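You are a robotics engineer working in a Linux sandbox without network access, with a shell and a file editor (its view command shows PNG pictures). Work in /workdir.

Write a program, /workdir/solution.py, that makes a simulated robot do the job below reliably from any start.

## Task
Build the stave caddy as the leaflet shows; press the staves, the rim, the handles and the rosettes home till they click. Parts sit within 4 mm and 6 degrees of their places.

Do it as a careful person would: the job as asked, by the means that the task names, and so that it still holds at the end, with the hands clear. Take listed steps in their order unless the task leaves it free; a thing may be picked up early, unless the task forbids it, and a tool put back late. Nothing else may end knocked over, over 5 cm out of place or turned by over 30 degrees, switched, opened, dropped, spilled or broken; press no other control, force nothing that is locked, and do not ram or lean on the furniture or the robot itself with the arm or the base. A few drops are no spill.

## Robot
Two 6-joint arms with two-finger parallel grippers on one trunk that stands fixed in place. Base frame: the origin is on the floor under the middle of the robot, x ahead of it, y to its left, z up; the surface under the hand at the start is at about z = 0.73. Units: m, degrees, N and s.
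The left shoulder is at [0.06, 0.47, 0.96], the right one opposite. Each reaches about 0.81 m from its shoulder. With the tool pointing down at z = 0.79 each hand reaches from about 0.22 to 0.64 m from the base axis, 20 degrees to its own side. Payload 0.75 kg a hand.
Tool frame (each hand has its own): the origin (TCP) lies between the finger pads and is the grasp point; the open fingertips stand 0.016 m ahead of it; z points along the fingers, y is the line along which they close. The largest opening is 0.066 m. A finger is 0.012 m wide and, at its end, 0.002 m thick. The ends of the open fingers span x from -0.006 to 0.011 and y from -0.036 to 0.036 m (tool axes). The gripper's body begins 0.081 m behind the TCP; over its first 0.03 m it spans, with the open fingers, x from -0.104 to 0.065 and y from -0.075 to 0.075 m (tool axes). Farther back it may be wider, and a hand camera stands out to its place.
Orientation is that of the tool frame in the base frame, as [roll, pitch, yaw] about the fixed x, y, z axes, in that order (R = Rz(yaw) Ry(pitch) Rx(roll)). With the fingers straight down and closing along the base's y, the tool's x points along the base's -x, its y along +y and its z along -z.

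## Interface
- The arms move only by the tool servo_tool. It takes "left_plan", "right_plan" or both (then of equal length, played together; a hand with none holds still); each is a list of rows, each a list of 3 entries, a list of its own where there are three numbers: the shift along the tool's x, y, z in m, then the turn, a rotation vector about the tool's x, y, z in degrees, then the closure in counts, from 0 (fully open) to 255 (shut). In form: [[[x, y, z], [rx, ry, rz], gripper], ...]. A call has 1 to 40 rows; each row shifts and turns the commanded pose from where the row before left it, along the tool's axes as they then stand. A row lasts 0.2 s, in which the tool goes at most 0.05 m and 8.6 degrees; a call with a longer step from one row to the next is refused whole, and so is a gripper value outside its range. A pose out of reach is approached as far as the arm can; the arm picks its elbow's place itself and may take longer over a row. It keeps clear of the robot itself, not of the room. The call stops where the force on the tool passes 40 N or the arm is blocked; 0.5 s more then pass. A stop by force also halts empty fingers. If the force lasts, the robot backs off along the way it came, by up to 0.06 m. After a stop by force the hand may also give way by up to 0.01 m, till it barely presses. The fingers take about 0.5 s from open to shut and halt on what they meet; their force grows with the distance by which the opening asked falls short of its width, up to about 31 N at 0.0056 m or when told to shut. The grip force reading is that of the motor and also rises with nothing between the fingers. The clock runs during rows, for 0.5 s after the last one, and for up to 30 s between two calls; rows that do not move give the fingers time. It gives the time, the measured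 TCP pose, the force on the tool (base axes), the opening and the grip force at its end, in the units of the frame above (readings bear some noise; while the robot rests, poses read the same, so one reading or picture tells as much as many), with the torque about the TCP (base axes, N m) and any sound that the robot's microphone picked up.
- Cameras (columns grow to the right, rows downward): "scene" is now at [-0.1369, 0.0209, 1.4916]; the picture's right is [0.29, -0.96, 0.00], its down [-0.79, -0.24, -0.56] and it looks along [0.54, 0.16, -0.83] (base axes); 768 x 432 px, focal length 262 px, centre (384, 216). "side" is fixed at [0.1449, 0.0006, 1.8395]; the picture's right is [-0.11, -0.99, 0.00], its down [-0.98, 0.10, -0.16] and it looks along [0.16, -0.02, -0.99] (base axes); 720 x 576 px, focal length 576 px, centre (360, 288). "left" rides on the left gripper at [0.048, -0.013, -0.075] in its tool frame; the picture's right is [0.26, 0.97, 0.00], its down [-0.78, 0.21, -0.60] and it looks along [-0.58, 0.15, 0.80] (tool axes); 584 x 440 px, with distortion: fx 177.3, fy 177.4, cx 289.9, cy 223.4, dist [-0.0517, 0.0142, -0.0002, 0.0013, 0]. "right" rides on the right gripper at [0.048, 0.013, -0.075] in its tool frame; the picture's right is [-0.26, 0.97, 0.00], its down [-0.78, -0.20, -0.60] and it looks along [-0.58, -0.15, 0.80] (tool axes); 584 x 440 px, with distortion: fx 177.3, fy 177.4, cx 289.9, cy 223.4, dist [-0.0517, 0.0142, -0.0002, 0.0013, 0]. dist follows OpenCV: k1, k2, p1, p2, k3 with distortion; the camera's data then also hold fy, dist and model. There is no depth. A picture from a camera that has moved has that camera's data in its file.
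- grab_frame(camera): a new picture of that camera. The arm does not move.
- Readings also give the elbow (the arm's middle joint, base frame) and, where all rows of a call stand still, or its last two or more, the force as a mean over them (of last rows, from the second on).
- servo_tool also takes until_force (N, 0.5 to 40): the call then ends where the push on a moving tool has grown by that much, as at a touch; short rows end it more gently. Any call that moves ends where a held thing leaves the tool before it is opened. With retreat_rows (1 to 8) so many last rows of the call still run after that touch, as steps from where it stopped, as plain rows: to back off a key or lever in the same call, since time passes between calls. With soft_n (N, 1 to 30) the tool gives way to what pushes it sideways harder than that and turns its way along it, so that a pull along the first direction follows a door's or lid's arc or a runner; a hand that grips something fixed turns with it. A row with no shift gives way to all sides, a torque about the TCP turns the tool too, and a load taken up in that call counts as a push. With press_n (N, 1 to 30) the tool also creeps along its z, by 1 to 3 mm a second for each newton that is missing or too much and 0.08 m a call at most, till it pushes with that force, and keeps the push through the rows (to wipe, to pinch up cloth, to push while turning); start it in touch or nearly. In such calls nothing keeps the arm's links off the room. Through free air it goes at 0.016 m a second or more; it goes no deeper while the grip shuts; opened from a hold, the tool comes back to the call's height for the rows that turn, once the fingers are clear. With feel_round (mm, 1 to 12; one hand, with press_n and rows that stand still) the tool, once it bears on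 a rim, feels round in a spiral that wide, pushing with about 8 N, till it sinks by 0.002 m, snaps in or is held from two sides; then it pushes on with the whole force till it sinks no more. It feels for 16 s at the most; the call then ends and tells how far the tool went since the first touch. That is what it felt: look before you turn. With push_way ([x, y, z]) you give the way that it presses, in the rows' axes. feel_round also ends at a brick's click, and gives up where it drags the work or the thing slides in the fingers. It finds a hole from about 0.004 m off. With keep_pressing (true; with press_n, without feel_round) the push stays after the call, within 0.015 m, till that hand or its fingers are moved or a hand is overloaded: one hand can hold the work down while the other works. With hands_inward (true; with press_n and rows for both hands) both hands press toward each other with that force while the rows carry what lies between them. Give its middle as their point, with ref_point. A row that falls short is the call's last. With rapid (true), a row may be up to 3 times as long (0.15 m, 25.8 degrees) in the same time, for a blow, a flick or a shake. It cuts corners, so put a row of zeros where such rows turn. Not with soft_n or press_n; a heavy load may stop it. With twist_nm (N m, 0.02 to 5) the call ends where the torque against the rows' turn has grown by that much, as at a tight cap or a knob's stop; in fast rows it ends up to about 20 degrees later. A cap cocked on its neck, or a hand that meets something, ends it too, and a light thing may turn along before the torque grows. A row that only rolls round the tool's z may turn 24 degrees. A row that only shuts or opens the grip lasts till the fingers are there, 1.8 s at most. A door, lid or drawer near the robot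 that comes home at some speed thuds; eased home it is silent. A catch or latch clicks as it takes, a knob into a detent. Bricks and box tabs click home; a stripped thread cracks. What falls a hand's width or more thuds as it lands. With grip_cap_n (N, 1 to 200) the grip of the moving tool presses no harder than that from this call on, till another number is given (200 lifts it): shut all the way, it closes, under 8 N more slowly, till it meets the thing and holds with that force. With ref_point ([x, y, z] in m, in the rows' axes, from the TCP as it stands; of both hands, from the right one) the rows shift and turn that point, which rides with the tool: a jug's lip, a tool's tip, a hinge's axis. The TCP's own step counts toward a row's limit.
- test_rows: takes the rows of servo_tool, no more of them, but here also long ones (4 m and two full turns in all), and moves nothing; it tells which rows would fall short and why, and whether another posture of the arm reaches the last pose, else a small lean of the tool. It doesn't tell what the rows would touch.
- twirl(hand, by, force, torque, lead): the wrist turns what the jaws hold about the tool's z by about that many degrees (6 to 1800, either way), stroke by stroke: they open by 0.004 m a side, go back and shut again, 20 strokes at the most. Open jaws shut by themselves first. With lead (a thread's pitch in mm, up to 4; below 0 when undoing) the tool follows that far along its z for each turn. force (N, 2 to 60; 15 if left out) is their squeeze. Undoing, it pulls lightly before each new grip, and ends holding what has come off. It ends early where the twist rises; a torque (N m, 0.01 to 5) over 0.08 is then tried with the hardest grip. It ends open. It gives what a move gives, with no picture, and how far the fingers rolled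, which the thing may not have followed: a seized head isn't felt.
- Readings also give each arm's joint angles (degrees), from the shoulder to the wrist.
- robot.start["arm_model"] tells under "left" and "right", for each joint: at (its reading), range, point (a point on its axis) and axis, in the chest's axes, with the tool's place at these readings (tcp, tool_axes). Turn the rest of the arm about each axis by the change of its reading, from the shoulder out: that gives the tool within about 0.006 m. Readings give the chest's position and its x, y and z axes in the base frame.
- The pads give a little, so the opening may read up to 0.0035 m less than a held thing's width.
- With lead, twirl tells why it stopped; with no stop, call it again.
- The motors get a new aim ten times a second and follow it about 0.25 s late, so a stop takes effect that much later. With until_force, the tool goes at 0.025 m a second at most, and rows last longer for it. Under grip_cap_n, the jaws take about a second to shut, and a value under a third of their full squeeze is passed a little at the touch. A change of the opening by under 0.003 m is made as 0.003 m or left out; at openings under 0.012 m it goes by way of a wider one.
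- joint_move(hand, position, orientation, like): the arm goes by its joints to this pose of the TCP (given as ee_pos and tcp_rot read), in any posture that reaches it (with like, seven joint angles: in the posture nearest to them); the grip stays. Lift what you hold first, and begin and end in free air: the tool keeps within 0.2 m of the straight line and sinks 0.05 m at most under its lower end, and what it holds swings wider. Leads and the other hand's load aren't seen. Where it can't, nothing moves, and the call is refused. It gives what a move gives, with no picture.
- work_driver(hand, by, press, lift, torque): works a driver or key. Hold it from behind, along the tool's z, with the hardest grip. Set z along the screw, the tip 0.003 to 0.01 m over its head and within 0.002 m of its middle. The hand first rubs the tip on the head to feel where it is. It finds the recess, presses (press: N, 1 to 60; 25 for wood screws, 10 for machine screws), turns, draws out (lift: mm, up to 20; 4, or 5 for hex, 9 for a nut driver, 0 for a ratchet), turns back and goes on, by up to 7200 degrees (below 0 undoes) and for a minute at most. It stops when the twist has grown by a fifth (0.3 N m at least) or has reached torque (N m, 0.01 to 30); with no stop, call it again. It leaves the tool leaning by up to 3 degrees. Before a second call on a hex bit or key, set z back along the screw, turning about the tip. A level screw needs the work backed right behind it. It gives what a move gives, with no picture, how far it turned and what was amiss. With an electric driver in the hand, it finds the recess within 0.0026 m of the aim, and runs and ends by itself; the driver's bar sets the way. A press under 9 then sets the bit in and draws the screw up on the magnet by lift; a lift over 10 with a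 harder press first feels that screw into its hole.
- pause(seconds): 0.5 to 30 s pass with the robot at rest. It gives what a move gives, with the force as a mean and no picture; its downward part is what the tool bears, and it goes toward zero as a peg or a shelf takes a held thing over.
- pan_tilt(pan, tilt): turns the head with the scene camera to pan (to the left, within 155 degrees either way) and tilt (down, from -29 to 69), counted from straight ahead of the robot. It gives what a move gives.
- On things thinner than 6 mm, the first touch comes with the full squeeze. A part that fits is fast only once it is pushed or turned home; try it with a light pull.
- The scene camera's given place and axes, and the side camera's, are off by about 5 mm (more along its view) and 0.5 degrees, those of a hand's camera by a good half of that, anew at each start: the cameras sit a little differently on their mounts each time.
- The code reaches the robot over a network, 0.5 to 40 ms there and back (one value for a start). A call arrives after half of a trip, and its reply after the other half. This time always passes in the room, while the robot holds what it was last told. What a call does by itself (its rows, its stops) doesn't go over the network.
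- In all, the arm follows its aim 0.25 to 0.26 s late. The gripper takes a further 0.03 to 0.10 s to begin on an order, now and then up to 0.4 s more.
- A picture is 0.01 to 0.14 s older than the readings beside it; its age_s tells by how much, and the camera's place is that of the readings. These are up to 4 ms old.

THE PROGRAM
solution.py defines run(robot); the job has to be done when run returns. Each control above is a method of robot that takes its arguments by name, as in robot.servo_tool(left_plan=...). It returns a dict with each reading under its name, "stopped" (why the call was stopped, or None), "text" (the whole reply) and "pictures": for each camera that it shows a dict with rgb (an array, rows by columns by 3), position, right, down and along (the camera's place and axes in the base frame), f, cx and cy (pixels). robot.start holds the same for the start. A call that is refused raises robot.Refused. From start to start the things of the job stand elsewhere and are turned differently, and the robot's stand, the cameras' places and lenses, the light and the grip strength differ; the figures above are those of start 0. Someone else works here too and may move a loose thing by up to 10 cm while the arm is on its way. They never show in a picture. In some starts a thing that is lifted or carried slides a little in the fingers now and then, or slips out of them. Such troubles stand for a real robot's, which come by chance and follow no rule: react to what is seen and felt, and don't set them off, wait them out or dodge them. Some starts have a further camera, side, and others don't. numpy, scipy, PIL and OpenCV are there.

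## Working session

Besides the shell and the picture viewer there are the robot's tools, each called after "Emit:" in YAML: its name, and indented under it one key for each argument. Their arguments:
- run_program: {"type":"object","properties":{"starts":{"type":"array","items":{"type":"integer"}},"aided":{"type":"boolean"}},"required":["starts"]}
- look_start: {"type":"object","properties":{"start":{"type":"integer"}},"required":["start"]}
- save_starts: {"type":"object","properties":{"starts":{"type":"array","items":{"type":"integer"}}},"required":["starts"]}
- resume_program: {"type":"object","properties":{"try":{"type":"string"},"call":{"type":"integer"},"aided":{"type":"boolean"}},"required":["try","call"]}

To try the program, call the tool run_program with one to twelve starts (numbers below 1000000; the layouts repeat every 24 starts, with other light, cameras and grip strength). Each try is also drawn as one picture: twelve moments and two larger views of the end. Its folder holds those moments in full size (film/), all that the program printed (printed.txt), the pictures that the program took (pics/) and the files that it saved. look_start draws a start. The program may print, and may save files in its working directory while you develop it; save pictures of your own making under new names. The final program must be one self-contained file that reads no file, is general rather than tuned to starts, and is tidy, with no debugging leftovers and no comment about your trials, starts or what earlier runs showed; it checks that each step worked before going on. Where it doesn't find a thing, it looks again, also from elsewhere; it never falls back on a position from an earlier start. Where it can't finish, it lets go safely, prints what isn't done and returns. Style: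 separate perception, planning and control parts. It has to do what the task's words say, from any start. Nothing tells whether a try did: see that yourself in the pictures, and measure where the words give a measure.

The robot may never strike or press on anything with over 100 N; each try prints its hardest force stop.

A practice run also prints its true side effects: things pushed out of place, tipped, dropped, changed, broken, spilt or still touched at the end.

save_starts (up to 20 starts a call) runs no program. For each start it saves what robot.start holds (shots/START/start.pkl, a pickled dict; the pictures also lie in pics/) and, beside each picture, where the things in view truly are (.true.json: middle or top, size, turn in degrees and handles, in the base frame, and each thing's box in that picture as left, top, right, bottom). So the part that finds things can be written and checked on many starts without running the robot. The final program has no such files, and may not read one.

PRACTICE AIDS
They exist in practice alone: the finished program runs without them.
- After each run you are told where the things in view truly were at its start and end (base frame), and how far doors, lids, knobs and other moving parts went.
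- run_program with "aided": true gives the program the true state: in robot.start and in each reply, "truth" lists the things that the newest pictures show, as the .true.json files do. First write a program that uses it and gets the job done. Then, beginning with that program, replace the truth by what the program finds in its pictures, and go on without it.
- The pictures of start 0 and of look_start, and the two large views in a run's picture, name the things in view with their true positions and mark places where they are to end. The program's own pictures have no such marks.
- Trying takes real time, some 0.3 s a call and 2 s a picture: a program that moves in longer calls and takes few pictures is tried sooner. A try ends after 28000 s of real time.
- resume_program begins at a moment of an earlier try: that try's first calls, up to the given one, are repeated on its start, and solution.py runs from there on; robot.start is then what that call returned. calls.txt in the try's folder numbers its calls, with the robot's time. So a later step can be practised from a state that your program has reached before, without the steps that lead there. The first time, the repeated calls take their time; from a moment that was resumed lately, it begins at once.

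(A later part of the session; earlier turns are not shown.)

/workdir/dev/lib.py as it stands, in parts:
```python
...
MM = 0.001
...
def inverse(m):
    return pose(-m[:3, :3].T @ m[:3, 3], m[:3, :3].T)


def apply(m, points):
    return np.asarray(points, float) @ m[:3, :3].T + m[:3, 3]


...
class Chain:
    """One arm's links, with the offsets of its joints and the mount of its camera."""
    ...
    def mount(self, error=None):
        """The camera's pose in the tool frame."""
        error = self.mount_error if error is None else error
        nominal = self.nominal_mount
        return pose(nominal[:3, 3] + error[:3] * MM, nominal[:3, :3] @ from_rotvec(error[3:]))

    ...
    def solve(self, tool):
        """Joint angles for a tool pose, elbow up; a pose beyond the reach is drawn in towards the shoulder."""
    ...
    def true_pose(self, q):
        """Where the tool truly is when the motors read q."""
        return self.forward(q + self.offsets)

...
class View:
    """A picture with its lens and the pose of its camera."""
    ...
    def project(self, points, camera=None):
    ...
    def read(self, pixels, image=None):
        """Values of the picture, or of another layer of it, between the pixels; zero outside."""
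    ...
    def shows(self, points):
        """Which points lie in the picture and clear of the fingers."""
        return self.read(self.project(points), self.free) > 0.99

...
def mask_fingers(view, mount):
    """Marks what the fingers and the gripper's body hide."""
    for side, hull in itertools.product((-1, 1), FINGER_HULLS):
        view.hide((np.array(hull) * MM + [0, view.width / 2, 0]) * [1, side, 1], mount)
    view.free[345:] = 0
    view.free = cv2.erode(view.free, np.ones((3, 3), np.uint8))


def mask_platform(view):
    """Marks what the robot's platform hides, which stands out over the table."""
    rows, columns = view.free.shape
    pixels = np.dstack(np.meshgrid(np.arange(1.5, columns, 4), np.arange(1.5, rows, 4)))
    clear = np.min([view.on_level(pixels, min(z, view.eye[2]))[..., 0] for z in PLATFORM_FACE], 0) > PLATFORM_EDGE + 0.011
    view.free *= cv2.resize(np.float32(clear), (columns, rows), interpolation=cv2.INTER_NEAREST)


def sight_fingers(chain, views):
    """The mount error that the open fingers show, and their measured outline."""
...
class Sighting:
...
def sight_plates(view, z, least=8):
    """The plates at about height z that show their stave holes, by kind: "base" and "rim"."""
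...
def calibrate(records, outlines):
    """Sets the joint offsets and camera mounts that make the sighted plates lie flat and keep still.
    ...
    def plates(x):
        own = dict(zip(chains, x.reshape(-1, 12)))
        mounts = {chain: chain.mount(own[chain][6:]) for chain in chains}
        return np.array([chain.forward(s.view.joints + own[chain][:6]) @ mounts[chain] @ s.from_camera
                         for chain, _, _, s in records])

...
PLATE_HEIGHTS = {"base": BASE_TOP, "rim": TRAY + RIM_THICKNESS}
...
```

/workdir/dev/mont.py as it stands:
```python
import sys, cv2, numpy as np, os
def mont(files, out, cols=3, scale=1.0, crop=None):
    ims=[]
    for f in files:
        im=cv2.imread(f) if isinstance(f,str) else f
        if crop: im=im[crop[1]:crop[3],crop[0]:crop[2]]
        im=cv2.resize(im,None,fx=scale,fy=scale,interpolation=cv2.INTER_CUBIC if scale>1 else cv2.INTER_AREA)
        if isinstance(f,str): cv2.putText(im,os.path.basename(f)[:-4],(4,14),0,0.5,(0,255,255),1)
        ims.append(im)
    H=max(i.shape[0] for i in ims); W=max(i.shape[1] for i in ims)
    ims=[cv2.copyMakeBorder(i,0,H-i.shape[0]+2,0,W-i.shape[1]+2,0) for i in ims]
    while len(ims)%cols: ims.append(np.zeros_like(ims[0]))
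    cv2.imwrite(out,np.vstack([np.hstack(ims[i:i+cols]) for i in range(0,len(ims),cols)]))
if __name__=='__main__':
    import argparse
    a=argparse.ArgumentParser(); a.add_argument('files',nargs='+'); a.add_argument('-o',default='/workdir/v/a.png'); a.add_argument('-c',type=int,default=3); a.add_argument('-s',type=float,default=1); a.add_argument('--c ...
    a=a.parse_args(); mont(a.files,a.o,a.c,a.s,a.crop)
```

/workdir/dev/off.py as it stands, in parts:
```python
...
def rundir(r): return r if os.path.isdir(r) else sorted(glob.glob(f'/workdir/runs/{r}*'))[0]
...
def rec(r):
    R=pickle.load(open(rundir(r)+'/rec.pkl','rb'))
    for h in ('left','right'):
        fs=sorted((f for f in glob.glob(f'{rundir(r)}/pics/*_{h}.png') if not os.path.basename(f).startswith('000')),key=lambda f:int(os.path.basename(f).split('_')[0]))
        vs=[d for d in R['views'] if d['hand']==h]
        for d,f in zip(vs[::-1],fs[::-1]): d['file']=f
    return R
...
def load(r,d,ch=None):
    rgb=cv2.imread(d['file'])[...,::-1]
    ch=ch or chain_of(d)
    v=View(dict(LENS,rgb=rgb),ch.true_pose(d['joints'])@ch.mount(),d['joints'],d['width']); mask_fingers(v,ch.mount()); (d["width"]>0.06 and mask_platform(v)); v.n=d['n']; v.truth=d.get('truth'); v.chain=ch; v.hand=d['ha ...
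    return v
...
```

View /workdir/v/a.png

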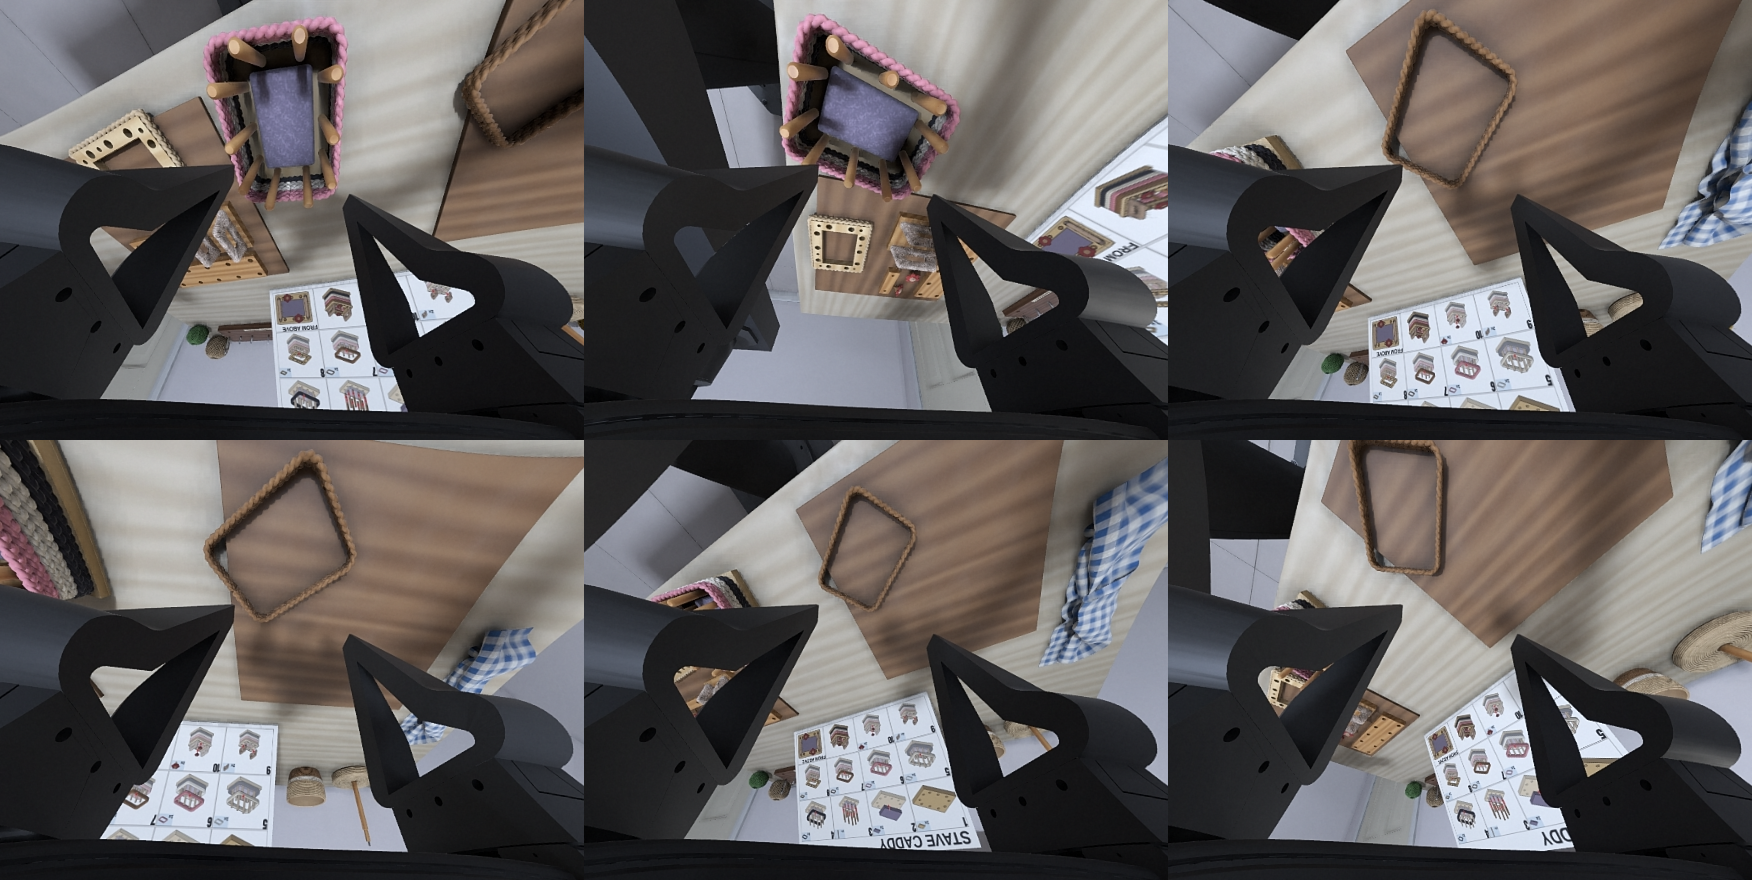

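```bash
cd /workdir/dev; sed -n 110,170p src/44_bands.py; sed -n 1,201p src/20_view.py; cat /workdir/runs/080_start136/pics/948_left.json
```

```text
    def score(trials):
        loads = np.diag([1, 0.985, 1, 1]) @ np.array([slid(trial) for trial in trials])
        contrast = np.mean([band_contrast(view, tool @ loads) for view, tool in zip(views, tools)], 0)
        return contrast - 0.008 * (soften(trials / (5, 1.5, 2, 3), 1) ** 2).sum(1)

    trials = np.array(list(itertools.product(np.arange(-9.6, 9.7, 1.6), (-3, 0, 3, 6), range(-15, 16, 3), (0, 4, 8, 12))))
    best, contrast = climb(score, trials[score(trials).argmax()], (1, 2, 2, 1.5))
    note("held band", best, contrast)
    return slid(best), contrast


def band_tint(view, places, colour):
    """The share of the visible top of a band, at each of these poses, that has this colour."""
    if colour not in view.cache:
        red, green, blue = np.moveaxis(cv2.GaussianBlur(view.rgb + 10, (0, 0), 1), -1, 0)
        brown = (red > 1.5 * blue) & (red * blue < 1.17 * green ** 2)
        colours = np.select([brown, red + blue - 2 * green > 21, green < 120], ["brown", "pink", "black"], "cream")
        view.cache[colour] = np.float32(colours == colour)
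    pixels = view.project(band_wall(places, view.eye)[0] + 5.5 * MM * places[..., None, :3, 2])
    shown = view.read(pixels, view.free) > 0.99
    return (view.read(pixels, view.cache[colour]) * shown).sum(-1) / np.maximum(shown.sum(-1), 0.35 * shown.shape[-1])


def sight_placed_band(views, base, layer):
    """The pose of a band that has been let go over the staves, on its layer, caught by their tops or wedged between
    them; None if it is not there.
    """
    def poses(trials):
        middles = np.array([pose(trial[:3] * MM, spin(1, trial[4]) @ spin(0, trial[3])) for trial in trials])
        return base @ middles @ pose(-BAND_HEIGHT / 2 * UP)

    def score(trials):
        return np.concatenate([np.mean([band_contrast(view, places) * band_tint(view, places, BANDS[layer]) for view in views], 0)
                               for places in np.array_split(poses(trials), len(trials) // 1000 + 1)])

    middle = (layer + 0.5) * BAND_HEIGHT / MM
    seated = np.array(list(itertools.product(range(-2, 3), range(-2, 3), middle + np.array([-2, 0, 2]), [0], [0])))
    caught = np.array(list(itertools.product(range(-9, 10, 3), range(-12, 13, 3), (88, 92, 96), range(-40, 41, 8),
                                             range(-21, 22, 7))), float)
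    caught[:, 2] -= np.abs(np.sin(np.radians(caught[:, 3:]))) @ BAND_HALF[::-1] / MM
    caught = caught[caught[:, 2] > middle + 4]
    wedged = np.array(list(itertools.product(range(-4, 5, 2), (-21, -19, -17, 17, 19, 21), middle + np.array([0, 4]), (-5, 0, 5), [0])))
    scores = score(seated)
    askew = [climb(score, trials[score(trials).argmax()], (1.5, 1.5, 2, 3, 3), 4) for trials in (caught, wedged)]
    best, likeness = max((seated[scores.argmax()], scores.max() + 0.03), *askew, key=lambda fit: fit[1])
    note("band on", best, likeness, scores.max(), [a[1] for a in askew])
    return poses([best])[0] if likeness > 0.45 else None


def find_bands(view, middle, half, z):
    """The poses of the bands that the view seems to show at height z, by colour."""
    found = {}
    for place, backing in sorted((fit_band([view], guess) for guess in band_guesses(view, middle, half, z)), key=lambda fit: -fit[1]):
        for colour in BANDS:
            if backing > 0.47 and band_tint(view, place, colour) > 0.6:
                found.setdefault(colour, place)
    return found

# ======================================================================================
# Perception: pictures
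# ======================================================================================

class View:
    """A picture with its lens and the pose of its camera."""

    def __init__(self, picture, camera=None, joints=None, width=None):
        self.rgb = np.asarray(picture["rgb"], np.float32)
        self.focal = np.array([picture["f"], picture.get("fy", picture["f"])], float)
        self.centre = np.array([picture["cx"], picture["cy"]], float)
        self.dist = np.array(picture.get("dist", np.zeros(5)), float)
        if camera is None:
            axes = np.column_stack([picture["right"], picture["down"], picture["along"]])
            camera = pose(picture["position"], Rotation.from_matrix(axes).as_matrix())
        self.camera, self.joints, self.width = camera, joints, width
        self.free = np.ones(self.rgb.shape[:2], np.float32)
        self.cache = {}

    @property
    def eye(self):
        return self.camera[:3, 3]

    def project(self, points, camera=None):
        camera = self.camera if camera is None else camera
        p = (np.asarray(points) - camera[:3, 3]) @ camera[:3, :3]
        depth = np.maximum(p[..., 2], 1e-4)
        x, y = p[..., 0] / depth, p[..., 1] / depth
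        k1, k2, p1, p2, _ = self.dist
        r2 = np.minimum(x * x + y * y, 6.0)
        k = 1 + k1 * r2 + k2 * r2 * r2
        u = x * k + 2 * p1 * x * y + p2 * (r2 + 2 * x * x)
        v = y * k + p1 * (r2 + 2 * y * y) + 2 * p2 * x * y
        return np.stack([u, v], -1) * self.focal + self.centre

    def rays(self, pixels):
        matrix = np.array([[self.focal[0], 0, self.centre[0]], [0, self.focal[1], self.centre[1]], [0, 0, 1]])
        pixels = np.asarray(pixels, float)
        flat = cv2.undistortPoints(pixels.reshape(-1, 1, 2), matrix, self.dist)[:, 0]
        rays = unit(np.column_stack([flat, np.ones(len(flat))])) @ self.camera[:3, :3].T
        return rays.reshape(pixels.shape[:-1] + (3,))

    def on_level(self, pixels, z):
        """The points at height z that these pixels show."""
        rays = self.rays(pixels)
        return self.eye + rays * ((z - self.eye[2]) / np.minimum(rays[..., 2], -1e-3))[..., None]

    def read(self, pixels, image=None):
        """Values of the picture, or of another layer of it, between the pixels; zero outside."""
        pixels = np.asarray(pixels)
        count = pixels.size // 2
        flat = np.zeros((-(-count // 1024) * 1024, 2), np.float32)
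        flat[:count] = np.clip(pixels.reshape(-1, 2), -1e4, 1e4)
        image = self.rgb if image is None else image
        values = cv2.remap(image, flat.reshape(-1, 1024, 2), None, cv2.INTER_LINEAR)
        return values.reshape((-1,) + image.shape[2:])[:count].reshape(pixels.shape[:-1] + image.shape[2:])

    def shows(self, points):
        """Which points lie in the picture and clear of the fingers."""
        return self.read(self.project(points), self.free) > 0.99

    def hide(self, corners, camera=None):
        """Marks what a convex body with these corners hides; its part behind the lens is cut off."""
        camera = self.camera if camera is None else camera
        depth = (corners - camera[:3, 3]) @ camera[:3, 2] - 2 * MM
        cuts = [corners[a] + (corners[b] - corners[a]) * depth[a] / (depth[a] - depth[b])
                for a in np.flatnonzero(depth > 0) for b in np.flatnonzero(depth <= 0)]
        if depth.max() > 0:
            pixels = self.project(np.vstack([corners[depth > 0], *cuts]), camera)
            cv2.fillConvexPoly(self.free, cv2.convexHull(np.round(pixels).astype(np.int32)), 0)

    def shrunk(self, factor):
        """A coarser copy of the view, in which the grain of a near thing no longer shows."""
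        view = copy.copy(self)
        view.rgb, view.free = (cv2.resize(layer, None, fx=1 / factor, fy=1 / factor, interpolation=cv2.INTER_AREA)
                               for layer in (self.rgb, self.free))
        view.focal, view.centre, view.cache = self.focal / factor, (self.centre + 0.5) / factor - 0.5, {}
        return view

    def riding_with(self, other):
        """A copy of the view for looking at what is held: nothing is hidden, and its camera is where the other's is."""
        view = copy.copy(self)
        view.free, view.camera = np.ones_like(self.free), other.camera
        return view

    def behind(self, bodies):
        """A copy of the view in which these convex bodies hide what lies behind them."""
        view = copy.copy(self)
        view.free = self.free.copy()
        for corners in bodies:
            view.hide(corners)
        return view


def gauss_newton(residuals, start, rounds=6, step=1e-3):
    """Least squares for small, well-scaled problems; a step that overshoots is shortened."""
    x = np.array(start, float)
    for _ in range(rounds):
        r = residuals(x)
        jacobian = np.column_stack([(residuals(x + step * e) - r) / step for e in np.eye(len(x))])
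        change = np.linalg.lstsq(jacobian, -r, rcond=None)[0]
        change = min((share * change for share in (1, 0.6, 0.3)), key=lambda c: np.sum(residuals(x + c) ** 2))
        x += change
        if np.abs(change).max() < 2e-3:
            break
    return x


def soften(errors, scale):
    """Errors in units of scale, with the large ones made to count little."""
    e = errors / scale
    return np.sign(e) * 2 * np.sqrt(np.log1p(e * e / 4))


# ======================================================================================
# Perception: the hand's own fingers
# ======================================================================================

# Outline edges of the finger on the tool's +y side, from its inner face (mm), the side on
# which the background lies, and the number of points to check on each.
FINGER_EDGES = [((9.36, 5.30, 9.38), (16.54, 20.48, -26.12), 1, 12),
                ((2.68, 0.08, 16.89), (-2.10, 0.08, 16.43), -1, 5),
                ((-5.12, 0.93, 7.83), (-23.49, 6.00, -43.57), -1, 14),
                ((-0.65, 2.73, -6.0), (-5.3, 3.95, -19.0), -1, 6)]
FINGER_HULLS = [[(7.5, 0, 18), (7.5, 3, 18), (-6, 0, 18), (-6, 3, 18), (18, 23, -28), (18, 4, -28),
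                 (-30, 6, -58), (-30, 30, -58)],
                [(19, 4, -28), (19, 24, -28), (25, 6, -37), (25, 28, -37), (27, 6, -48), (27, 30, -48),
                 (-30, 6, -58), (-30, 45, -58), (25, 6, -68), (25, 45, -68)]]
MOUNT_SPREAD = np.array([3.0, 3.0, 3.0, 0.3, 0.3, 0.3])


def finger_outline(view, mount, shifts=np.zeros(3)):
    """Pixels on the outline of both fingers, and the normals that point to the background."""
    pixels, normals = [], []
    for side in (-1, 1):
        for a, b, outward, count in FINGER_EDGES:
            points = (np.linspace(a, b, count) * MM + [0, view.width / 2, 0]) * [1, side, 1]
            u = view.project(points - shifts[..., None, :], mount)
            t = unit(np.gradient(u, axis=-2))
            pixels.append(u)
            normals.append(t[..., ::-1] * [1, -1] * outward * side)
    return np.concatenate(pixels, -2), np.concatenate(normals, -2)


def mask_fingers(view, mount):
    """Marks what the fingers and the gripper's body hide."""
    for side, hull in itertools.product((-1, 1), FINGER_HULLS):
        view.hide((np.array(hull) * MM + [0, view.width / 2, 0]) * [1, side, 1], mount)
    view.free[345:] = 0
    view.free = cv2.erode(view.free, np.ones((3, 3), np.uint8))


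def mask_platform(view):
    """Marks what the robot's platform hides, which stands out over the table."""
    rows, columns = view.free.shape
    pixels = np.dstack(np.meshgrid(np.arange(1.5, columns, 4), np.arange(1.5, rows, 4)))
    clear = np.min([view.on_level(pixels, min(z, view.eye[2]))[..., 0] for z in PLATFORM_FACE], 0) > PLATFORM_EDGE + 0.011
    view.free *= cv2.resize(np.float32(clear), (columns, rows), interpolation=cv2.INTER_NEAREST)


def sight_fingers(chain, views):
    """The mount error that the open fingers show, and their measured outline."""
    view, light = views[0], np.mean([v.rgb.max(2) for v in views], axis=0)
    shifts = np.array(list(itertools.product(range(-12, 13), repeat=3)), float)
    u, n = finger_outline(view, chain.nominal_mount, shifts * MM)
    outside = np.minimum(view.read(u + 1.5 * n, light), view.read(u + 5 * n, light))
    scores, fits = np.clip(outside - view.read(u - 1.5 * n, light), -60, 120).sum(1), []

    def residuals(error):
        return np.r_[finger_errors(chain, outline, error, reach / 4), error / MOUNT_SPREAD]

    for _ in range(6):
        error = np.r_[shifts[scores.argmax()], 0, 0, 0]
        scores[np.linalg.norm(shifts - error[:3], axis=1) < 4] = -np.inf
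        for reach in (3, 2, 1, 1):
            outline = trace_fingers(view, chain.mount(error), light, reach)
            error = gauss_newton(residuals, error, 3)
        fits.append((np.sum(residuals(error) ** 2) + 5 * np.sum(outline[2] < 0.2), error, outline))
    note("fingers", [round(f[0]) for f in fits])
    return min(fits, key=lambda fit: fit[0])[1:]


def trace_fingers(view, mount, light, reach):
    """The dark-to-light edges next to the expected outline, and a weight for each."""
    u, n = finger_outline(view, mount)
    steps = np.arange(-reach - 2, reach + 2.01, 0.25)
    profiles = view.read(u[:, None] + n[:, None] * steps[:, None], light)
    first = (profiles[:, 12:-4] - profiles[:, 4:-12]).argmax(1)
    windows = np.array([p[k:k + 17] for p, k in zip(profiles, first)])
    low, high = windows[:, :2].mean(1), windows[:, -2:].mean(1)
    share = np.clip((high[:, None] - windows) / np.maximum(high - low, 1)[:, None], 0, 1)
    edge = u + n * (steps[first] + 0.25 * (share.sum(1) - 0.5))[:, None]
    return view, edge, np.clip((high - low - 25) / 40, 0, 1)


def finger_errors(chain, outline, mount_error, scale=0.25):
    view, edge, weight = outline
    u, n = finger_outline(view, chain.mount(mount_error))
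    return soften(((edge - u) * n).sum(1), scale) * weight

{"position": [0.3268, 0.2445, 0.957], "right": [0.4261, 0.9046, -0.014], "down": [0.7269, -0.333, 0.6005], "along": [0.5386, -0.2661, -0.7994], "f": 177.3, "cx": 289.9, "cy": 223.4, "fy": 177.4, "dist": [-0.0517, 0.0142, -0.0002, 0.0013, 0], "model": "radial", "age_s": 0.1}
```

```bash
cd /workdir/dev; cat src/30_holes.py src/35_calib.py src/43_pad.py src/41_table.py; grep -n "rgb" src/4[0278]*.py src/46*.py; ls /workdir/shots | wc -l
```

```text
# ======================================================================================
# Perception: drilled plates and the arms' calibration
# ======================================================================================

def dark_spots(view):
    """Column, row and area of each dark, oval spot on a light ground."""
    if "spots" in view.cache:
        return view.cache["spots"]
    grey = view.rgb.mean(2)
    ground = cv2.morphologyEx(grey, cv2.MORPH_CLOSE, cv2.getStructuringElement(cv2.MORPH_ELLIPSE, (25, 25)))
    ratio = view.cache["ratio"] = grey / np.maximum(ground, 1)
    _, labels, boxes, _ = cv2.connectedComponentsWithStats(((ratio < 0.65) & (ground > 60)).astype(np.uint8))
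    spots = []
    for label, (x, y, w, h, area) in enumerate(boxes):
        if not 5 < area < 500 or min(x, y, grey.shape[1] - x - w, grey.shape[0] - y - h) < 3:
            continue
        window = np.s_[y - 2:y + h + 2, x - 2:x + w + 2]
        near = cv2.dilate((labels[window] == label).astype(np.uint8), np.ones((3, 3)))
        m = cv2.moments(np.clip((0.85 - ratio[window]) / 0.4, 0, 1) * near)
        oval = 4 * np.pi * np.sqrt(max(m["mu20"] * m["mu02"] - m["mu11"] ** 2, 1e-9)) / m["m00"]
        if m["m00"] > 0.75 * oval and view.free[window][near > 0].min() > 0:
            spots.append((x - 2 + m["m10"] / m["m00"], y - 2 + m["m01"] / m["m00"], m["m00"]))
    view.cache["spots"] = np.array(spots).reshape(-1, 3)
    return view.cache["spots"]


def spots_on_level(view, z):
    """The dark spots as pixels, as points at height z, and their diameters there."""
    spots = dark_spots(view)
    if len(spots) == 0:
        return np.zeros((0, 2)), np.zeros((0, 3)), np.zeros(0)
    points, across, down = (view.on_level(spots[:, :2] + d, z) for d in ((0, 0), (1, 0), (0, 1)))
    sizes = np.sqrt(4 / np.pi * spots[:, 2] * np.abs(np.cross(across - points, down - points)[:, 2]))
    near = np.linalg.norm(points - view.eye, axis=1) < 0.6
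    return spots[near, :2], points[near], sizes[near]


class Sighting:
    """Holes of a plate in one picture, and the plate's pose that follows from them."""

    def __init__(self, view, holes, pixels, plate):
        self.view, self.holes, self.pixels = view, holes, pixels
        self.plate = nudged(plate, gauss_newton(lambda d: self.errors(nudged(plate, d)).ravel(), np.zeros(6)))
        self.from_camera = inverse(view.camera) @ self.plate
        self.miss = np.sqrt(np.mean(self.errors(self.plate) ** 2))

    def errors(self, plate, camera=None):
        return self.view.project(apply(plate, self.holes), camera) - self.pixels


def pattern_guesses(points, pattern, slack):
    """Placements of a flat pattern on points, the best first: which of its holes lie on which point."""
    p, m = points[:, 0] + 1j * points[:, 1], pattern[:, 0] + 1j * pattern[:, 1]
    i, j = np.nonzero(~np.eye(len(p), dtype=bool))
    guesses = []
    for a, b in itertools.combinations(range(len(m)), 2):
        scale = (p[j] - p[i]) / (m[b] - m[a])
        fits = np.abs(np.abs(scale) - 1) < slack
        if abs(m[b] - m[a]) < 0.07 or not fits.any():
            continue
        placed = p[i[fits], None] + scale[fits, None] * (m - m[a])
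        distances = np.abs(placed[..., None] - p)
        scores = np.clip(1 - (distances.min(2) / 0.012) ** 2, 0, 1).sum(1)
        for k in np.argsort(-scores)[:3]:
            origin = placed[k, 0] - scale[fits][k] * m[0]
            guesses.append((scores[k], origin, np.degrees(np.angle(scale[fits][k])), distances[k]))
    guesses.sort(key=lambda g: -g[0])
    return [g[1:] for g in guesses if g[0] > 4.5]


def sight_plates(view, z, least=8):
    """The plates at about height z that show their stave holes, by kind: "base" and "rim"."""
    pixels, points, diameters = spots_on_level(view, z)
    fitting = (diameters > 6.5 * MM) & (diameters < 14 * MM)
    pixels, points = pixels[fitting], points[fitting]
    plates = {}
    if len(points) < least:
        return plates
    for origin, yaw, distances in pattern_guesses(points, STAVE_HOLES, 0.25)[:60]:
        plate, limit = flat_pose(origin.real, origin.imag, z, yaw), 0.009
        if any(np.linalg.norm((s.plate - plate)[:2, 3]) < 0.07 for s in plates.values()):
            continue
        for _ in range(3):
            found = distances.min(1) < limit
            if found.sum() < 5:
                break
            sighting = Sighting(view, STAVE_HOLES[found], pixels[distances.argmin(1)[found]], plate)
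            plate, limit = sighting.plate, 1.5
            distances = np.linalg.norm(view.project(apply(plate, STAVE_HOLES))[:, None] - pixels, axis=2)
        else:
            if found.sum() >= least and sighting.miss < 0.35 and tilt_of(plate) < 15:
                small_holes = apply(plate, RIM_HOLES[10:])
                dark = view.read(view.project(small_holes), view.cache["ratio"])[view.shows(small_holes)] < 0.75
                plates.setdefault("rim" if dark.sum() > 0.6 * len(dark) else "base", sighting)
    return plates


def levelled(plate, z):
    return flat_pose(plate[0, 3], plate[1, 3], z, yaw_of(plate))


def turned_like(plate, other):
    """A plate looks the same after half a turn: of its two poses, the one nearer to the other."""
    return plate if abs(wrap(yaw_of(plate) - yaw_of(other))) < 90 else plate @ flat_pose(0, 0, 0, 180)


OFFSET_SPREAD = np.array([1.0, 1.0, 1.5, 4.0, 4.0, 4.0])


def calibrate(records, outlines):
    """Sets the joint offsets and camera mounts that make the sighted plates lie flat and keep still.

    A record holds a chain, a plate's name, its height and a sighting; outlines are those of each
    chain's fingers. A plate that was moved between two sightings only loses that one tie.
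    Returns by how much each sighting misses its height.
    """
    chains = list(outlines)
    heights = np.array([z for _, _, z, _ in records])
    names = [name for _, name, _, _ in records]
    ties = [(i, names.index(name, i + 1)) for i, name in enumerate(names) if name in names[i + 1:]]

    def plates(x):
        own = dict(zip(chains, x.reshape(-1, 12)))
        mounts = {chain: chain.mount(own[chain][6:]) for chain in chains}
        return np.array([chain.forward(s.view.joints + own[chain][:6]) @ mounts[chain] @ s.from_camera
                         for chain, _, _, s in records])

    def residuals(x, slack):
        p = plates(x)
        parts = [soften(p[:, 2, 3] - heights, 0.5 * MM * slack), soften(p[:, :2, 2].ravel(), 0.004 * slack)]
        for i, j in ties:
            turn = wrap(yaw_of(p[i]) - yaw_of(p[j]), 180)
            parts.append(soften(np.r_[(p[i, :2, 3] - p[j, :2, 3]) / MM, 2 * turn], 0.5 * slack))
        for chain, own in zip(chains, x.reshape(-1, 12)):
            parts += [own[:6] / OFFSET_SPREAD, own[6:] / MOUNT_SPREAD, finger_errors(chain, outlines[chain], own[6:])]
        return np.concatenate(parts)

    x = np.concatenate([np.r_[chain.offsets, chain.mount_error] for chain in chains])
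    for slack in (12, 4, 1):
        x = gauss_newton(lambda x: residuals(x, slack), x, rounds=3)
    for chain, own in zip(chains, x.reshape(-1, 12)):
        chain.offsets, chain.mount_error = own[:6], own[6:]
    return plates(x)


PAD_CORE = box_sides(*np.subtract(PAD_HALF, PAD_ROUNDING), 3 * MM, 9)


def blueness(view):
    """How far blue outweighs green; highlights, in which colours pale, are stretched."""
    if "blue" not in view.cache:
        level = np.log(view.rgb + 15) - 0.25 * np.log(275 - view.rgb)
        view.cache["blue"] = 140 * (level[..., 2] - level[..., 1])
    return view.cache["blue"]


def fit_pad(views, place, spread):
    """The pose of the pad's underside, from a guess, and how well its outline bears that out."""
    def outline(change, eye):
        pad = moved(place, change)
        points, normals = apply(pad, PAD_CORE[0]), PAD_CORE[1] @ pad[:3, :3].T
        far = ((eye - points) * normals).sum(1) < 0
        points[:, 2] += np.where(far, PAD_THICKNESS - PAD_ROUNDING, PAD_ROUNDING)
        tangents = np.cross(UP, normals)
        return points + PAD_ROUNDING * unit(np.cross(tangents, eye - points)), tangents

    change, marks = fit_outline(views, outline, spread, layer=blueness, reaches=(6, 3, 2))
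    return moved(place, change), support(marks)


def pad_guesses(view, middle, half, z):
    """Poses of patches that are purple and as large as the pad, the likeliest first."""
    chart = Chart(middle, half, z + 0.7 * PAD_THICKNESS, 2 * MM)
    shown = view.shows(chart.points)
    if not shown.any():
        return []
    layer = chart.of(view, blueness(view))
    layer = np.where(shown, np.clip(layer - np.median(layer[shown]), -15, 70), 8)

    def paint(x, y):
        beyond = box_distance(x, y, *PAD_HALF)
        inside, around = beyond < 0, (beyond > 4 * MM) & (beyond < 16 * MM)
        return inside / inside.sum() - around / around.sum()

    found = chart.matches(layer, paint, 0.07, np.arange(0, 180, 5), 3, 0.05)
    return [flat_pose(x, y, z, yaw) for x, y, yaw, score in found if score > 12]


def find_pads(view, middle, half, z, spread=(10, 10, 10)):
    """Poses at which the view seems to show the pad lying at height z, the likeliest first."""
    fits = [max((fit_pad([view], guess @ pose((along * MM, 0, 0)), spread) for along in (0, -6, 6)), key=lambda fit: fit[1])
            for guess in pad_guesses(view, middle, half, z)]
    return [place for place, backing in sorted(fits, key=lambda fit: -fit[1]) if backing > 0.6]


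# ======================================================================================
# Perception: the table
# ======================================================================================

def sight_room(views, base):
    """Points of the table about the base, and how far each is from the nearest edge that most views show of anything else."""
    chart, slopes = Chart((0.42, base[1, 3]), 0.27, TABLE, 2 * MM), []
    for view in views:
        smooth = cv2.GaussianBlur(np.log(chart.of(view) + 25), (0, 0), 1.0)
        slope = np.hypot(cv2.Sobel(smooth, cv2.CV_32F, 1, 0), cv2.Sobel(smooth, cv2.CV_32F, 0, 1)).max(2) / 8
        shown = ndimage.binary_erosion(view.shows(chart.points), iterations=4)
        slopes.append(np.ma.array(cv2.dilate(slope, np.ones((3, 3))), mask=~shown))
    beyond = box_distance(*np.moveaxis(apply(inverse(base), chart.points), -1, 0)[:2], *BASE_HALF)
    edges = np.ma.median(np.ma.array(slopes), 0).filled(0) > np.select([beyond > 0.032, beyond > 0.018], [0.04, 0.07], np.inf)
    labels, _ = ndimage.label(edges, np.ones((3, 3)))
    edges &= np.bincount(labels.ravel())[labels] > 250
    return chart.points, ndimage.distance_transform_edt(~edges) * chart.cell
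src/40_edges.py:10:        fine = cv2.resize(np.log(view.rgb + 25), None, fx=2, fy=2, interpolation=cv2.INTER_CUBIC)
src/40_edges.py:133:    images = [view.rgb if layer is None else layer(view) for view in views]
src/47_handle.py:56:        view.cache["red"] = np.log(view.rgb + 10) @ np.float32([100, -170, 70])
src/47_handle.py:61:    return np.log(view.rgb + 10) @ np.float32([[150, 0], [-200, 60], [50, 0]])
src/46_rim.py:20:        view.cache["light"] = np.log(view.rgb.mean(2) + 25)
32
```

```bash
cd /workdir/dev; sed -n 42,161p src/47_handle.py; sed -n 1,60p src/40_edges.py; sed -n 115,150p src/40_edges.py
```

```text
def handle_shows(view, place):
    """The share of a handle's top that the view shows grey and wrapped."""
    top = apply(place, np.linspace(*HANDLE_CORNERS[1:3], 24))
    pixels = view.project(top[view.shows(top)])
    if len(pixels) < 8:
        return 0.0
    red, _, blue = view.read(pixels).T
    return np.mean((view.read(pixels, roughness(view)) > 0.4) & (blue > 0.68 * red))


def redness(view):
    if "red" not in view.cache:
        view.cache["red"] = np.log(view.rgb + 10) @ np.float32([100, -170, 70])
    return view.cache["red"]


def yarn_colours(view):
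    return np.log(view.rgb + 10) @ np.float32([[150, 0], [-200, 60], [50, 0]])


def heart_outline(place):
    points, tangents = circles(HEART_TOP * UP, HEART_RADIUS, 24)
    return apply(place, points), tangents @ place[:3, :3].T


def rosette_likeness(view, middle, places):
    """How well rosettes at these poses explain the red and the cream about a point (1 at best)."""
    points = Chart(middle, 0.03, middle[2], 1.25 * MM).points
    points = points[view.shows(points)]
    if not len(points):
        return np.zeros(len(places))
    pixels = view.project(points)
    red, blue = view.read(pixels, redness(view)), view.read(pixels)[:, 2] + 10
    plain, full = np.percentile(red, (40, 97))
    red = np.clip(2 * (red - plain) / max(full - plain, 30) - 0.4, 0, 1)
    cream = np.clip(2 * blue / np.average(blue, weights=red + 1e-3) - 2.4, 0, 1) * (1 - red)
    eyes, rays = (view.eye - places[:, None, :3, 3]) @ places[:, :3, :3], (points - view.eye) @ places[:, :3, :3]
    depths = []
    for height, radius, half in ROSETTE_BALLS:
        eye, ray = (eyes - height * UP) / (radius, radius, half), rays / (radius, radius, half)
        nearest = -(eye * ray).sum(-1) / (ray * ray).sum(-1)
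        inside = (1 - ((eye + nearest[..., None] * ray) ** 2).sum(-1)) / (ray * ray).sum(-1)
        depths.append(np.where(inside > 0, nearest - np.sqrt(np.abs(inside)), np.inf))
    petals, heart, _ = (depths == np.min(depths, 0)) & np.isfinite(depths)
    return (petals @ (2 * red - 1) + heart @ (2 * cream - 1)) / (red.sum() + heart.sum(1) + 30)


def fit_rosette(views, place, rise=0.1):
    """The pose of a rosette that stands or has tipped over, from a guess, and its likeness.

    rise is how far (mm) it may be from the guessed height.
    """
    middle = apply(place, ROSETTE_FACE * UP)

    def likeness(places):
        return np.mean([rosette_likeness(view, middle, np.array(places)) for view in views], 0)

    def lying(x, y, way, tilt=ROSETTE_TIPPED):
        turn = spin(2, way) @ spin(1, tilt)
        return pose((*middle[:2] + np.array([x, y]) * MM - ROSETTE_FACE * turn[:2, 2], place[2, 3]), turn)

    shift, marks = fit_outline(views, lambda shift, eye: heart_outline(shifted(lying(0, 0, 0, 0), shift * MM)), (3, 3, rise),
                               layer=redness, reaches=(4, 3, 2))
    standing = shifted(lying(0, 0, 0, 0), shift * MM)
    trials = list(itertools.product(range(-8, 9, 4), range(-8, 9, 4), range(0, 360, 45)))
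    start = trials[likeness([lying(*trial) for trial in trials]).argmax()]
    best, score = climb(lambda trials: likeness([lying(*trial) for trial in trials]), start, (1.5, 1.5, 12), 3)
    return max((standing, (likeness([standing])[0] + support(marks)) / 2), (lying(*best), score), key=lambda fit: fit[1])


def find_rosettes(view, middle, half, z):
    """Poses at which the view seems to show rosettes whose pins end at height z."""
    chart = Chart(middle, half, z + ROSETTE_FACE, 1.5 * MM)
    layer = view.shows(chart.points) * np.clip(chart.of(view, redness(view)), 0, 70)

    def paint(x, y):
        r = np.hypot(x, y) / ROSETTE_RADIUS
        petals, around = (r > 0.3) & (r < 0.9), (r > 1.2) & (r < 1.6)
        return petals / petals.sum() - around / around.sum()

    guesses = [pose((x, y, z)) for x, y, _, score in chart.matches(layer, paint, 0.025, [0], 4, 0.025) if score > 14]
    fits = [fit_rosette([view], guess) for guess in guesses]
    return [place for place, likeness in fits if likeness > 0.36]


PETAL_MIDDLES = np.array([spin(2, turn) @ PETAL_MIDDLE for turn in range(0, 360, 60) for _ in range(9)])
PETAL_NORMALS = np.array([heading(turn + along) for turn in range(0, 360, 60) for along in range(-80, 81, 20)])


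def rosette_outline(place, swell):
    """Points and tangents of a rosette's petals and heart; blur makes the red seem to swell."""
    heart, around = circles(HEART_TOP * UP, HEART_RADIUS - swell, 24)
    points = np.vstack([PETAL_MIDDLES + (PETAL_RADIUS + swell) * PETAL_NORMALS, heart])
    return apply(place, points), np.vstack([np.cross(UP, PETAL_NORMALS), around]) @ place[:3, :3].T


def sight_held_rosette(view, tool, load):
    """The pose in the tool frame of a rosette that may have slid or tipped in the fingers, and the fit's support.

    Its distance and its tilt show less clearly than its slide, and count less.
    """
    view, middle = view.riding_with(view), apply(load, ROSETTE_FACE * UP)
    sight = unit(middle - apply(inverse(tool), view.eye))
    squashed = tool @ np.diag([1, min(view.width / 0.029, 1), 1, 1])

    def slid(change):
        shift = (np.array([change[0], change[1], 0]) + change[2] * sight) * MM
        return pose(middle + shift, from_rotvec([change[3], change[4], 0])) @ pose(-middle) @ load @ flat_pose(0, 0, 0, change[5])

    def outline(change, eye):
        return rosette_outline(squashed @ slid(change), change[6] * MM)

    trials = np.array([(x, 0, 0, 0, pitch, turn, 0) for x in range(-8, 9, 2) for pitch in (-10, 0, 10) for turn in range(-30, 30, 6)])
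    scores = [edge_strength(view, *outline(trial, view.eye))[0].mean() for trial in trials]
    fits = [fit_outline([view], outline, (4, 0.5, 1.5, 5, 8, 100, 0.3), start, yarn_colours) for start in trials[np.argsort(scores)[-3:]]]
    change, marks = max(fits, key=lambda fit: support(fit[1]))
    note("held rosette", change, support(marks), view.width)
    return slid(change * [1, 1, 0.7, 0.7, 0.7, 1, 1]), support(marks)


# ======================================================================================
# Perception: outlines
# ======================================================================================

def edge_strength(view, points, tangents):
    """How clearly an edge runs through each point along its tangent (-1 to 1), and whether it shows."""
    if "edges" not in view.cache:
        fine = cv2.resize(np.log(view.rgb + 25), None, fx=2, fy=2, interpolation=cv2.INTER_CUBIC)
        fine = cv2.GaussianBlur(fine, (0, 0), 0.9)
        gx, gy = cv2.Sobel(fine, cv2.CV_32F, 1, 0) / 4, cv2.Sobel(fine, cv2.CV_32F, 0, 1) / 4
        view.cache["edges"] = np.dstack([(gx * gx).mean(2), (gx * gy).mean(2), (gy * gy).mean(2)])
    pixels = view.project(points)
    tx, ty = np.moveaxis(unit(view.project(points + tangents * MM) - pixels), -1, 0)
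    xx, xy, yy = np.moveaxis(view.read(2 * pixels + 0.5, view.cache["edges"]), -1, 0)
    along = np.sqrt(np.maximum(xx * tx * tx + 2 * xy * tx * ty + yy * ty * ty, 0))
    across = np.sqrt(np.maximum(xx + yy - along * along, 0))
    shown = view.read(pixels, view.free) > 0.99
    return shown * (across - along) / (across + 0.06), shown


def cord_edges(view, centres, tangents, radius, flat=None):
    """Edge strengths on both sides of a round cord, or of one drawn out by the vector flat."""
    side = unit(np.cross(tangents, centres - view.eye))
    offset = radius * side
    if flat is not None:
        offset = offset + np.sign((side * flat).sum(-1, keepdims=True)) * flat
    return edge_strength(view, np.stack([centres + offset, centres - offset]), tangents)


def rod_score(views, feet, tops, count=8):
    """How clearly the views show both sides of staves that run from these feet to these tops."""
    shares = np.linspace(0, 1, count)[:, None]
    centres = feet[..., None, :] + shares * (tops - feet)[..., None, :]
    total, weight = 0.0, 0.0
    for view in views:
        strength, shown = cord_edges(view, centres, unit(tops - feet)[..., None, :], STAVE_RADIUS)
        sides = strength.sum(-1)
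        total = total + 0.5 * sides.mean(0) + 0.5 * sides.min(0)
        weight = weight + shown.sum(-1).mean(0)
    return total / np.maximum(weight, 0.7 * count)


def standing_score(views, places, low, high):
    """rod_score for upright staves, between two heights."""
    flat = np.asarray(places)[..., :3] * [1, 1, 0]
    return rod_score(views, flat + low * UP, flat + high * UP)


def climb(score, start, steps, rounds=5):
    """Searches ever finer grids about the best parameters so far; returns them and their score."""
    best, steps = np.array(start, float), np.array(steps, float)
    reach = range(-2, 3) if len(best) <= 3 else range(-1, 2)
    grid = np.array(list(itertools.product(reach, repeat=len(best))))
    for _ in range(rounds):
        trials = best + grid * steps
        scores = score(trials)
        best, steps = trials[scores.argmax()], steps * (0.5 if len(best) <= 3 else 0.7)
    return best, scores.max()
    ranks = peaks * slopes[:, 1:-1] * np.exp(-(steps[1:-1] / reach) ** 2)
    best, rows = ranks.argmax(1) + 1, np.arange(len(points))
    before, top, after = (slopes[rows, best + k] for k in (-1, 0, 1))
    offsets = steps[best] + 0.125 * np.clip((after - before) / np.maximum(2 * top - before - after, 1e-6), -1, 1)
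    weights = (ranks.max(1) > 0) * np.clip((top - 5) / 15, 0, 1)
    shown = view.read(pixels, view.free) > 0.99
    return pixels + normals * offsets[:, None], normals, np.where(shown, weights, np.nan)


def fit_outline(views, outline, spread, start=None, layer=None, reaches=(3.0, 2.0, 1.5)):
    """Fits a model to the edges in some views.

    outline(parameters, eye) gives the model's points and tangents; each parameter is expected
    within its spread of zero. Returns the parameters, and for each view and point how well an
    edge bears it out (0 to 1; NaN where it is hidden).
    """
    spread = np.array(spread, float)
    x = np.zeros(len(spread)) if start is None else start / spread
    images = [view.rgb if layer is None else layer(view) for view in views]

    def misses(x):
        return np.array([((view.project(outline(x * spread, view.eye)[0]) - edge) * normal).sum(1)
                         for view, (edge, normal, _) in zip(views, traces)])

    for reach in reaches:
        traces = [trace(view, *outline(x * spread, view.eye), image, reach) for view, image in zip(views, images)]
        weights = np.array([t[2] for t in traces])
        x = gauss_newton(lambda x: np.r_[(soften(misses(x), 0.15 * reach) * np.nan_to_num(weights)).ravel(),
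                                         soften(x, 1.0)], x, 3)
    return x * spread, weights * (np.abs(misses(x)) < 0.8)


def support(marks, least=0.3):
    """The share of an outline's visible points that edges bear out; less if too few are visible."""
    return np.nansum(marks) / max(np.isfinite(marks).sum(), least * np.size(marks))
```

```bash
cd /workdir/dev; cat > tid.py <<'EOF'
# offline views for runs without rec.pkl
from off import *
def files(r,h): return sorted((f for f in glob.glob(f'{rundir(r)}/pics/*_{h}.png') if not os.path.basename(f).startswith('000')),key=lambda f:int(os.path.basename(f).split('_')[0]))
def tview(f,ch,width=0.066):
    j=json.load(open(f[:-3]+'json')); cam=View(dict(j,rgb=np.zeros((2,2,3)))).camera
    q=ch.solve(cam@inverse(ch.nominal_mount))
    v=View(dict(j,rgb=cv2.imread(f)[...,::-1]),ch.true_pose(q)@ch.mount(),q,width); mask_fingers(v,ch.mount()); mask_platform(v); v.n=int(os.path.basename(f).split('_')[0]); return v
def relearn(r):
    cache=rundir(r)+'/relearn.pkl'
    if os.path.exists(cache): return pickle.load(open(cache,'rb'))
    chains={h:Chain(h) for h in ('left','right')}; records=[]; outlines={}; used={}
    for h,n in (('left',8),('right',13)):
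        ch=chains[h]; fs=files(r,h)[:n]; vs=[tview(f,ch) for f in fs]; used[h]=[]
        for k,(f,v) in enumerate(zip(fs,vs)):
            name='base' if k<8 else 'rim'
            s=sight_plates(v,PLATE_HEIGHTS[name]).get(name)
            if s: records.append((ch,name,PLATE_HEIGHTS[name],s)); used[h].append((f,name,len(records)-1))
        ch.mount_error,outlines[ch]=sight_fingers(ch,vs[:8]); plates=calibrate(records,outlines)
    out=chains,{h:[(f,name,plates[i]) for f,name,i in u] for h,u in used.items()}
    pickle.dump(out,open(cache,'wb')); return out
EOF
cat > c1.py <<'EOF'
from tid import *
import sys
G=np.array([(x,y,0) for x in range(-40,41,4) for y in range(-26,27,4)])*MM
for r in sorted(glob.glob('/workdir/runs/079*')+glob.glob('/workdir/runs/080*')):
    chains,used=relearn(r); s=os.path.basename(r)
    for h in used:
        cs=[]
        for f,name,p in used[h]:
            if name=='base':
                v=tview(f,chains[h]); P=apply(p,G); cs.append(np.median(v.read(v.project(P))[v.shows(P)],0))
        cs=np.array(cs); c=np.median(cs,0)
        s+=' | %s %s r/g %.2f+-%.3f b/g %.2f+-%.3f'%(h[0],c.round(),c[0]/c[1],(cs[:,0]/cs[:,1]).std(),c[2]/c[1],(cs[:,2]/cs[:,1]).std())+' g %d..%d'%(cs[:,1].min(),cs[:,1].max())
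    print(s)
EOF
./py c1.py
```

```text
079_start120 | l [234. 208. 158.] r/g 1.12+-0.009 b/g 0.76+-0.006 g 158..220 | r [231. 198. 147.] r/g 1.16+-0.005 b/g 0.74+-0.007 g 155..215
079_start121 | l [242. 216. 168.] r/g 1.12+-0.012 b/g 0.78+-0.004 g 200..229 | r [215. 186. 143.] r/g 1.15+-0.033 b/g 0.77+-0.014 g 170..195
079_start122 | l [201. 177. 137.] r/g 1.14+-0.014 b/g 0.78+-0.010 g 94..187 | r [230. 198. 149.] r/g 1.16+-0.018 b/g 0.75+-0.008 g 109..222
079_start123 | l [229. 199. 154.] r/g 1.15+-0.013 b/g 0.77+-0.006 g 193..207 | r [229. 207. 158.] r/g 1.11+-0.023 b/g 0.77+-0.006 g 150..234
079_start124 | l [254. 218. 159.] r/g 1.17+-0.049 b/g 0.73+-0.012 g 205..239 | r [254. 227. 166.] r/g 1.12+-0.058 b/g 0.73+-0.028 g 198..252
079_start125 | l [239. 203. 146.] r/g 1.18+-0.032 b/g 0.72+-0.009 g 169..229 | r [239. 212. 159.] r/g 1.13+-0.031 b/g 0.75+-0.009 g 159..241
079_start126 | l [232. 209. 167.] r/g 1.11+-0.007 b/g 0.80+-0.009 g 168..224 | r [231. 202. 162.] r/g 1.14+-0.013 b/g 0.80+-0.003 g 152..229
079_start127 | l [242. 219. 176.] r/g 1.11+-0.026 b/g 0.80+-0.016 g 153..229 | r [255. 243. 207.] r/g 1.05+-0.049 b/g 0.85+-0.029 g 198..253
079_start128 | l [230. 192. 141.] r/g 1.20+-0.010 b/g 0.73+-0.005 g 172..210 | r [237. 203. 154.] r/g 1.17+-0.023 b/g 0.76+-0.009 g 154..217
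079_start129 | l [254. 223. 166.] r/g 1.14+-0.056 b/g 0.75+-0.007 g 186..244 | r [229. 196. 150.] r/g 1.16+-0.021 b/g 0.76+-0.008 g 164..222
079_start130 | l [225. 204. 162.] r/g 1.10+-0.013 b/g 0.79+-0.005 g 153..218 | r [223. 196. 149.] r/g 1.14+-0.011 b/g 0.76+-0.006 g 143..218
079_start131 | l [254. 221. 172.] r/g 1.15+-0.040 b/g 0.78+-0.007 g 202..234 | r [207. 187. 151.] r/g 1.11+-0.026 b/g 0.81+-0.007 g 149..204
080_start132 | l [205. 175. 131.] r/g 1.17+-0.016 b/g 0.75+-0.009 g 128..181 | r [228. 201. 157.] r/g 1.14+-0.014 b/g 0.78+-0.007 g 134..207
080_start133 | l [235. 205. 160.] r/g 1.15+-0.015 b/g 0.78+-0.013 g 122..222 | r [240. 215. 168.] r/g 1.12+-0.015 b/g 0.78+-0.009 g 119..224
080_start134 | l [241. 222. 176.] r/g 1.09+-0.019 b/g 0.79+-0.006 g 181..237 | r [239. 212. 165.] r/g 1.13+-0.029 b/g 0.78+-0.009 g 160..237
080_start135 | l [208. 176. 132.] r/g 1.18+-0.005 b/g 0.75+-0.007 g 132..193 | r [224. 191. 145.] r/g 1.17+-0.007 b/g 0.76+-0.007 g 140..203
080_start136 | l [202. 185. 156.] r/g 1.09+-0.016 b/g 0.84+-0.011 g 109..199 | r [226. 197. 158.] r/g 1.15+-0.020 b/g 0.80+-0.010 g 107..207
080_start137 | l [209. 179. 135.] r/g 1.17+-0.018 b/g 0.75+-0.007 g 135..197 | r [246. 209. 157.] r/g 1.18+-0.018 b/g 0.75+-0.007 g 159..219
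080_start138 | l [254. 229. 178.] r/g 1.11+-0.031 b/g 0.78+-0.009 g 212..248 | r [245. 224. 177.] r/g 1.10+-0.018 b/g 0.79+-0.005 g 211..239
080_start139 | l [251. 215. 163.] r/g 1.17+-0.033 b/g 0.76+-0.006 g 160..229 | r [238. 205. 157.] r/g 1.16+-0.030 b/g 0.77+-0.013 g 159..226
080_start140 | l [236. 211. 161.] r/g 1.12+-0.038 b/g 0.76+-0.021 g 197..221 | r [248. 230. 181.] r/g 1.08+-0.042 b/g 0.79+-0.019 g 203..242
080_start141 | l [228. 193. 142.] r/g 1.18+-0.012 b/g 0.74+-0.010 g 152..212 | r [234. 195. 142.] r/g 1.20+-0.014 b/g 0.73+-0.014 g 132..206
080_start142 | l [255. 238. 197.] r/g 1.07+-0.072 b/g 0.82+-0.035 g 149..254 | r [233. 213. 177.] r/g 1.09+-0.032 b/g 0.83+-0.014 g 141..249
080_start143 | l [235. 208. 159.] r/g 1.13+-0.020 b/g 0.77+-0.009 g 158..225 | r [255. 242. 189.] r/g 1.05+-0.048 b/g 0.78+-0.008 g 178..252
```

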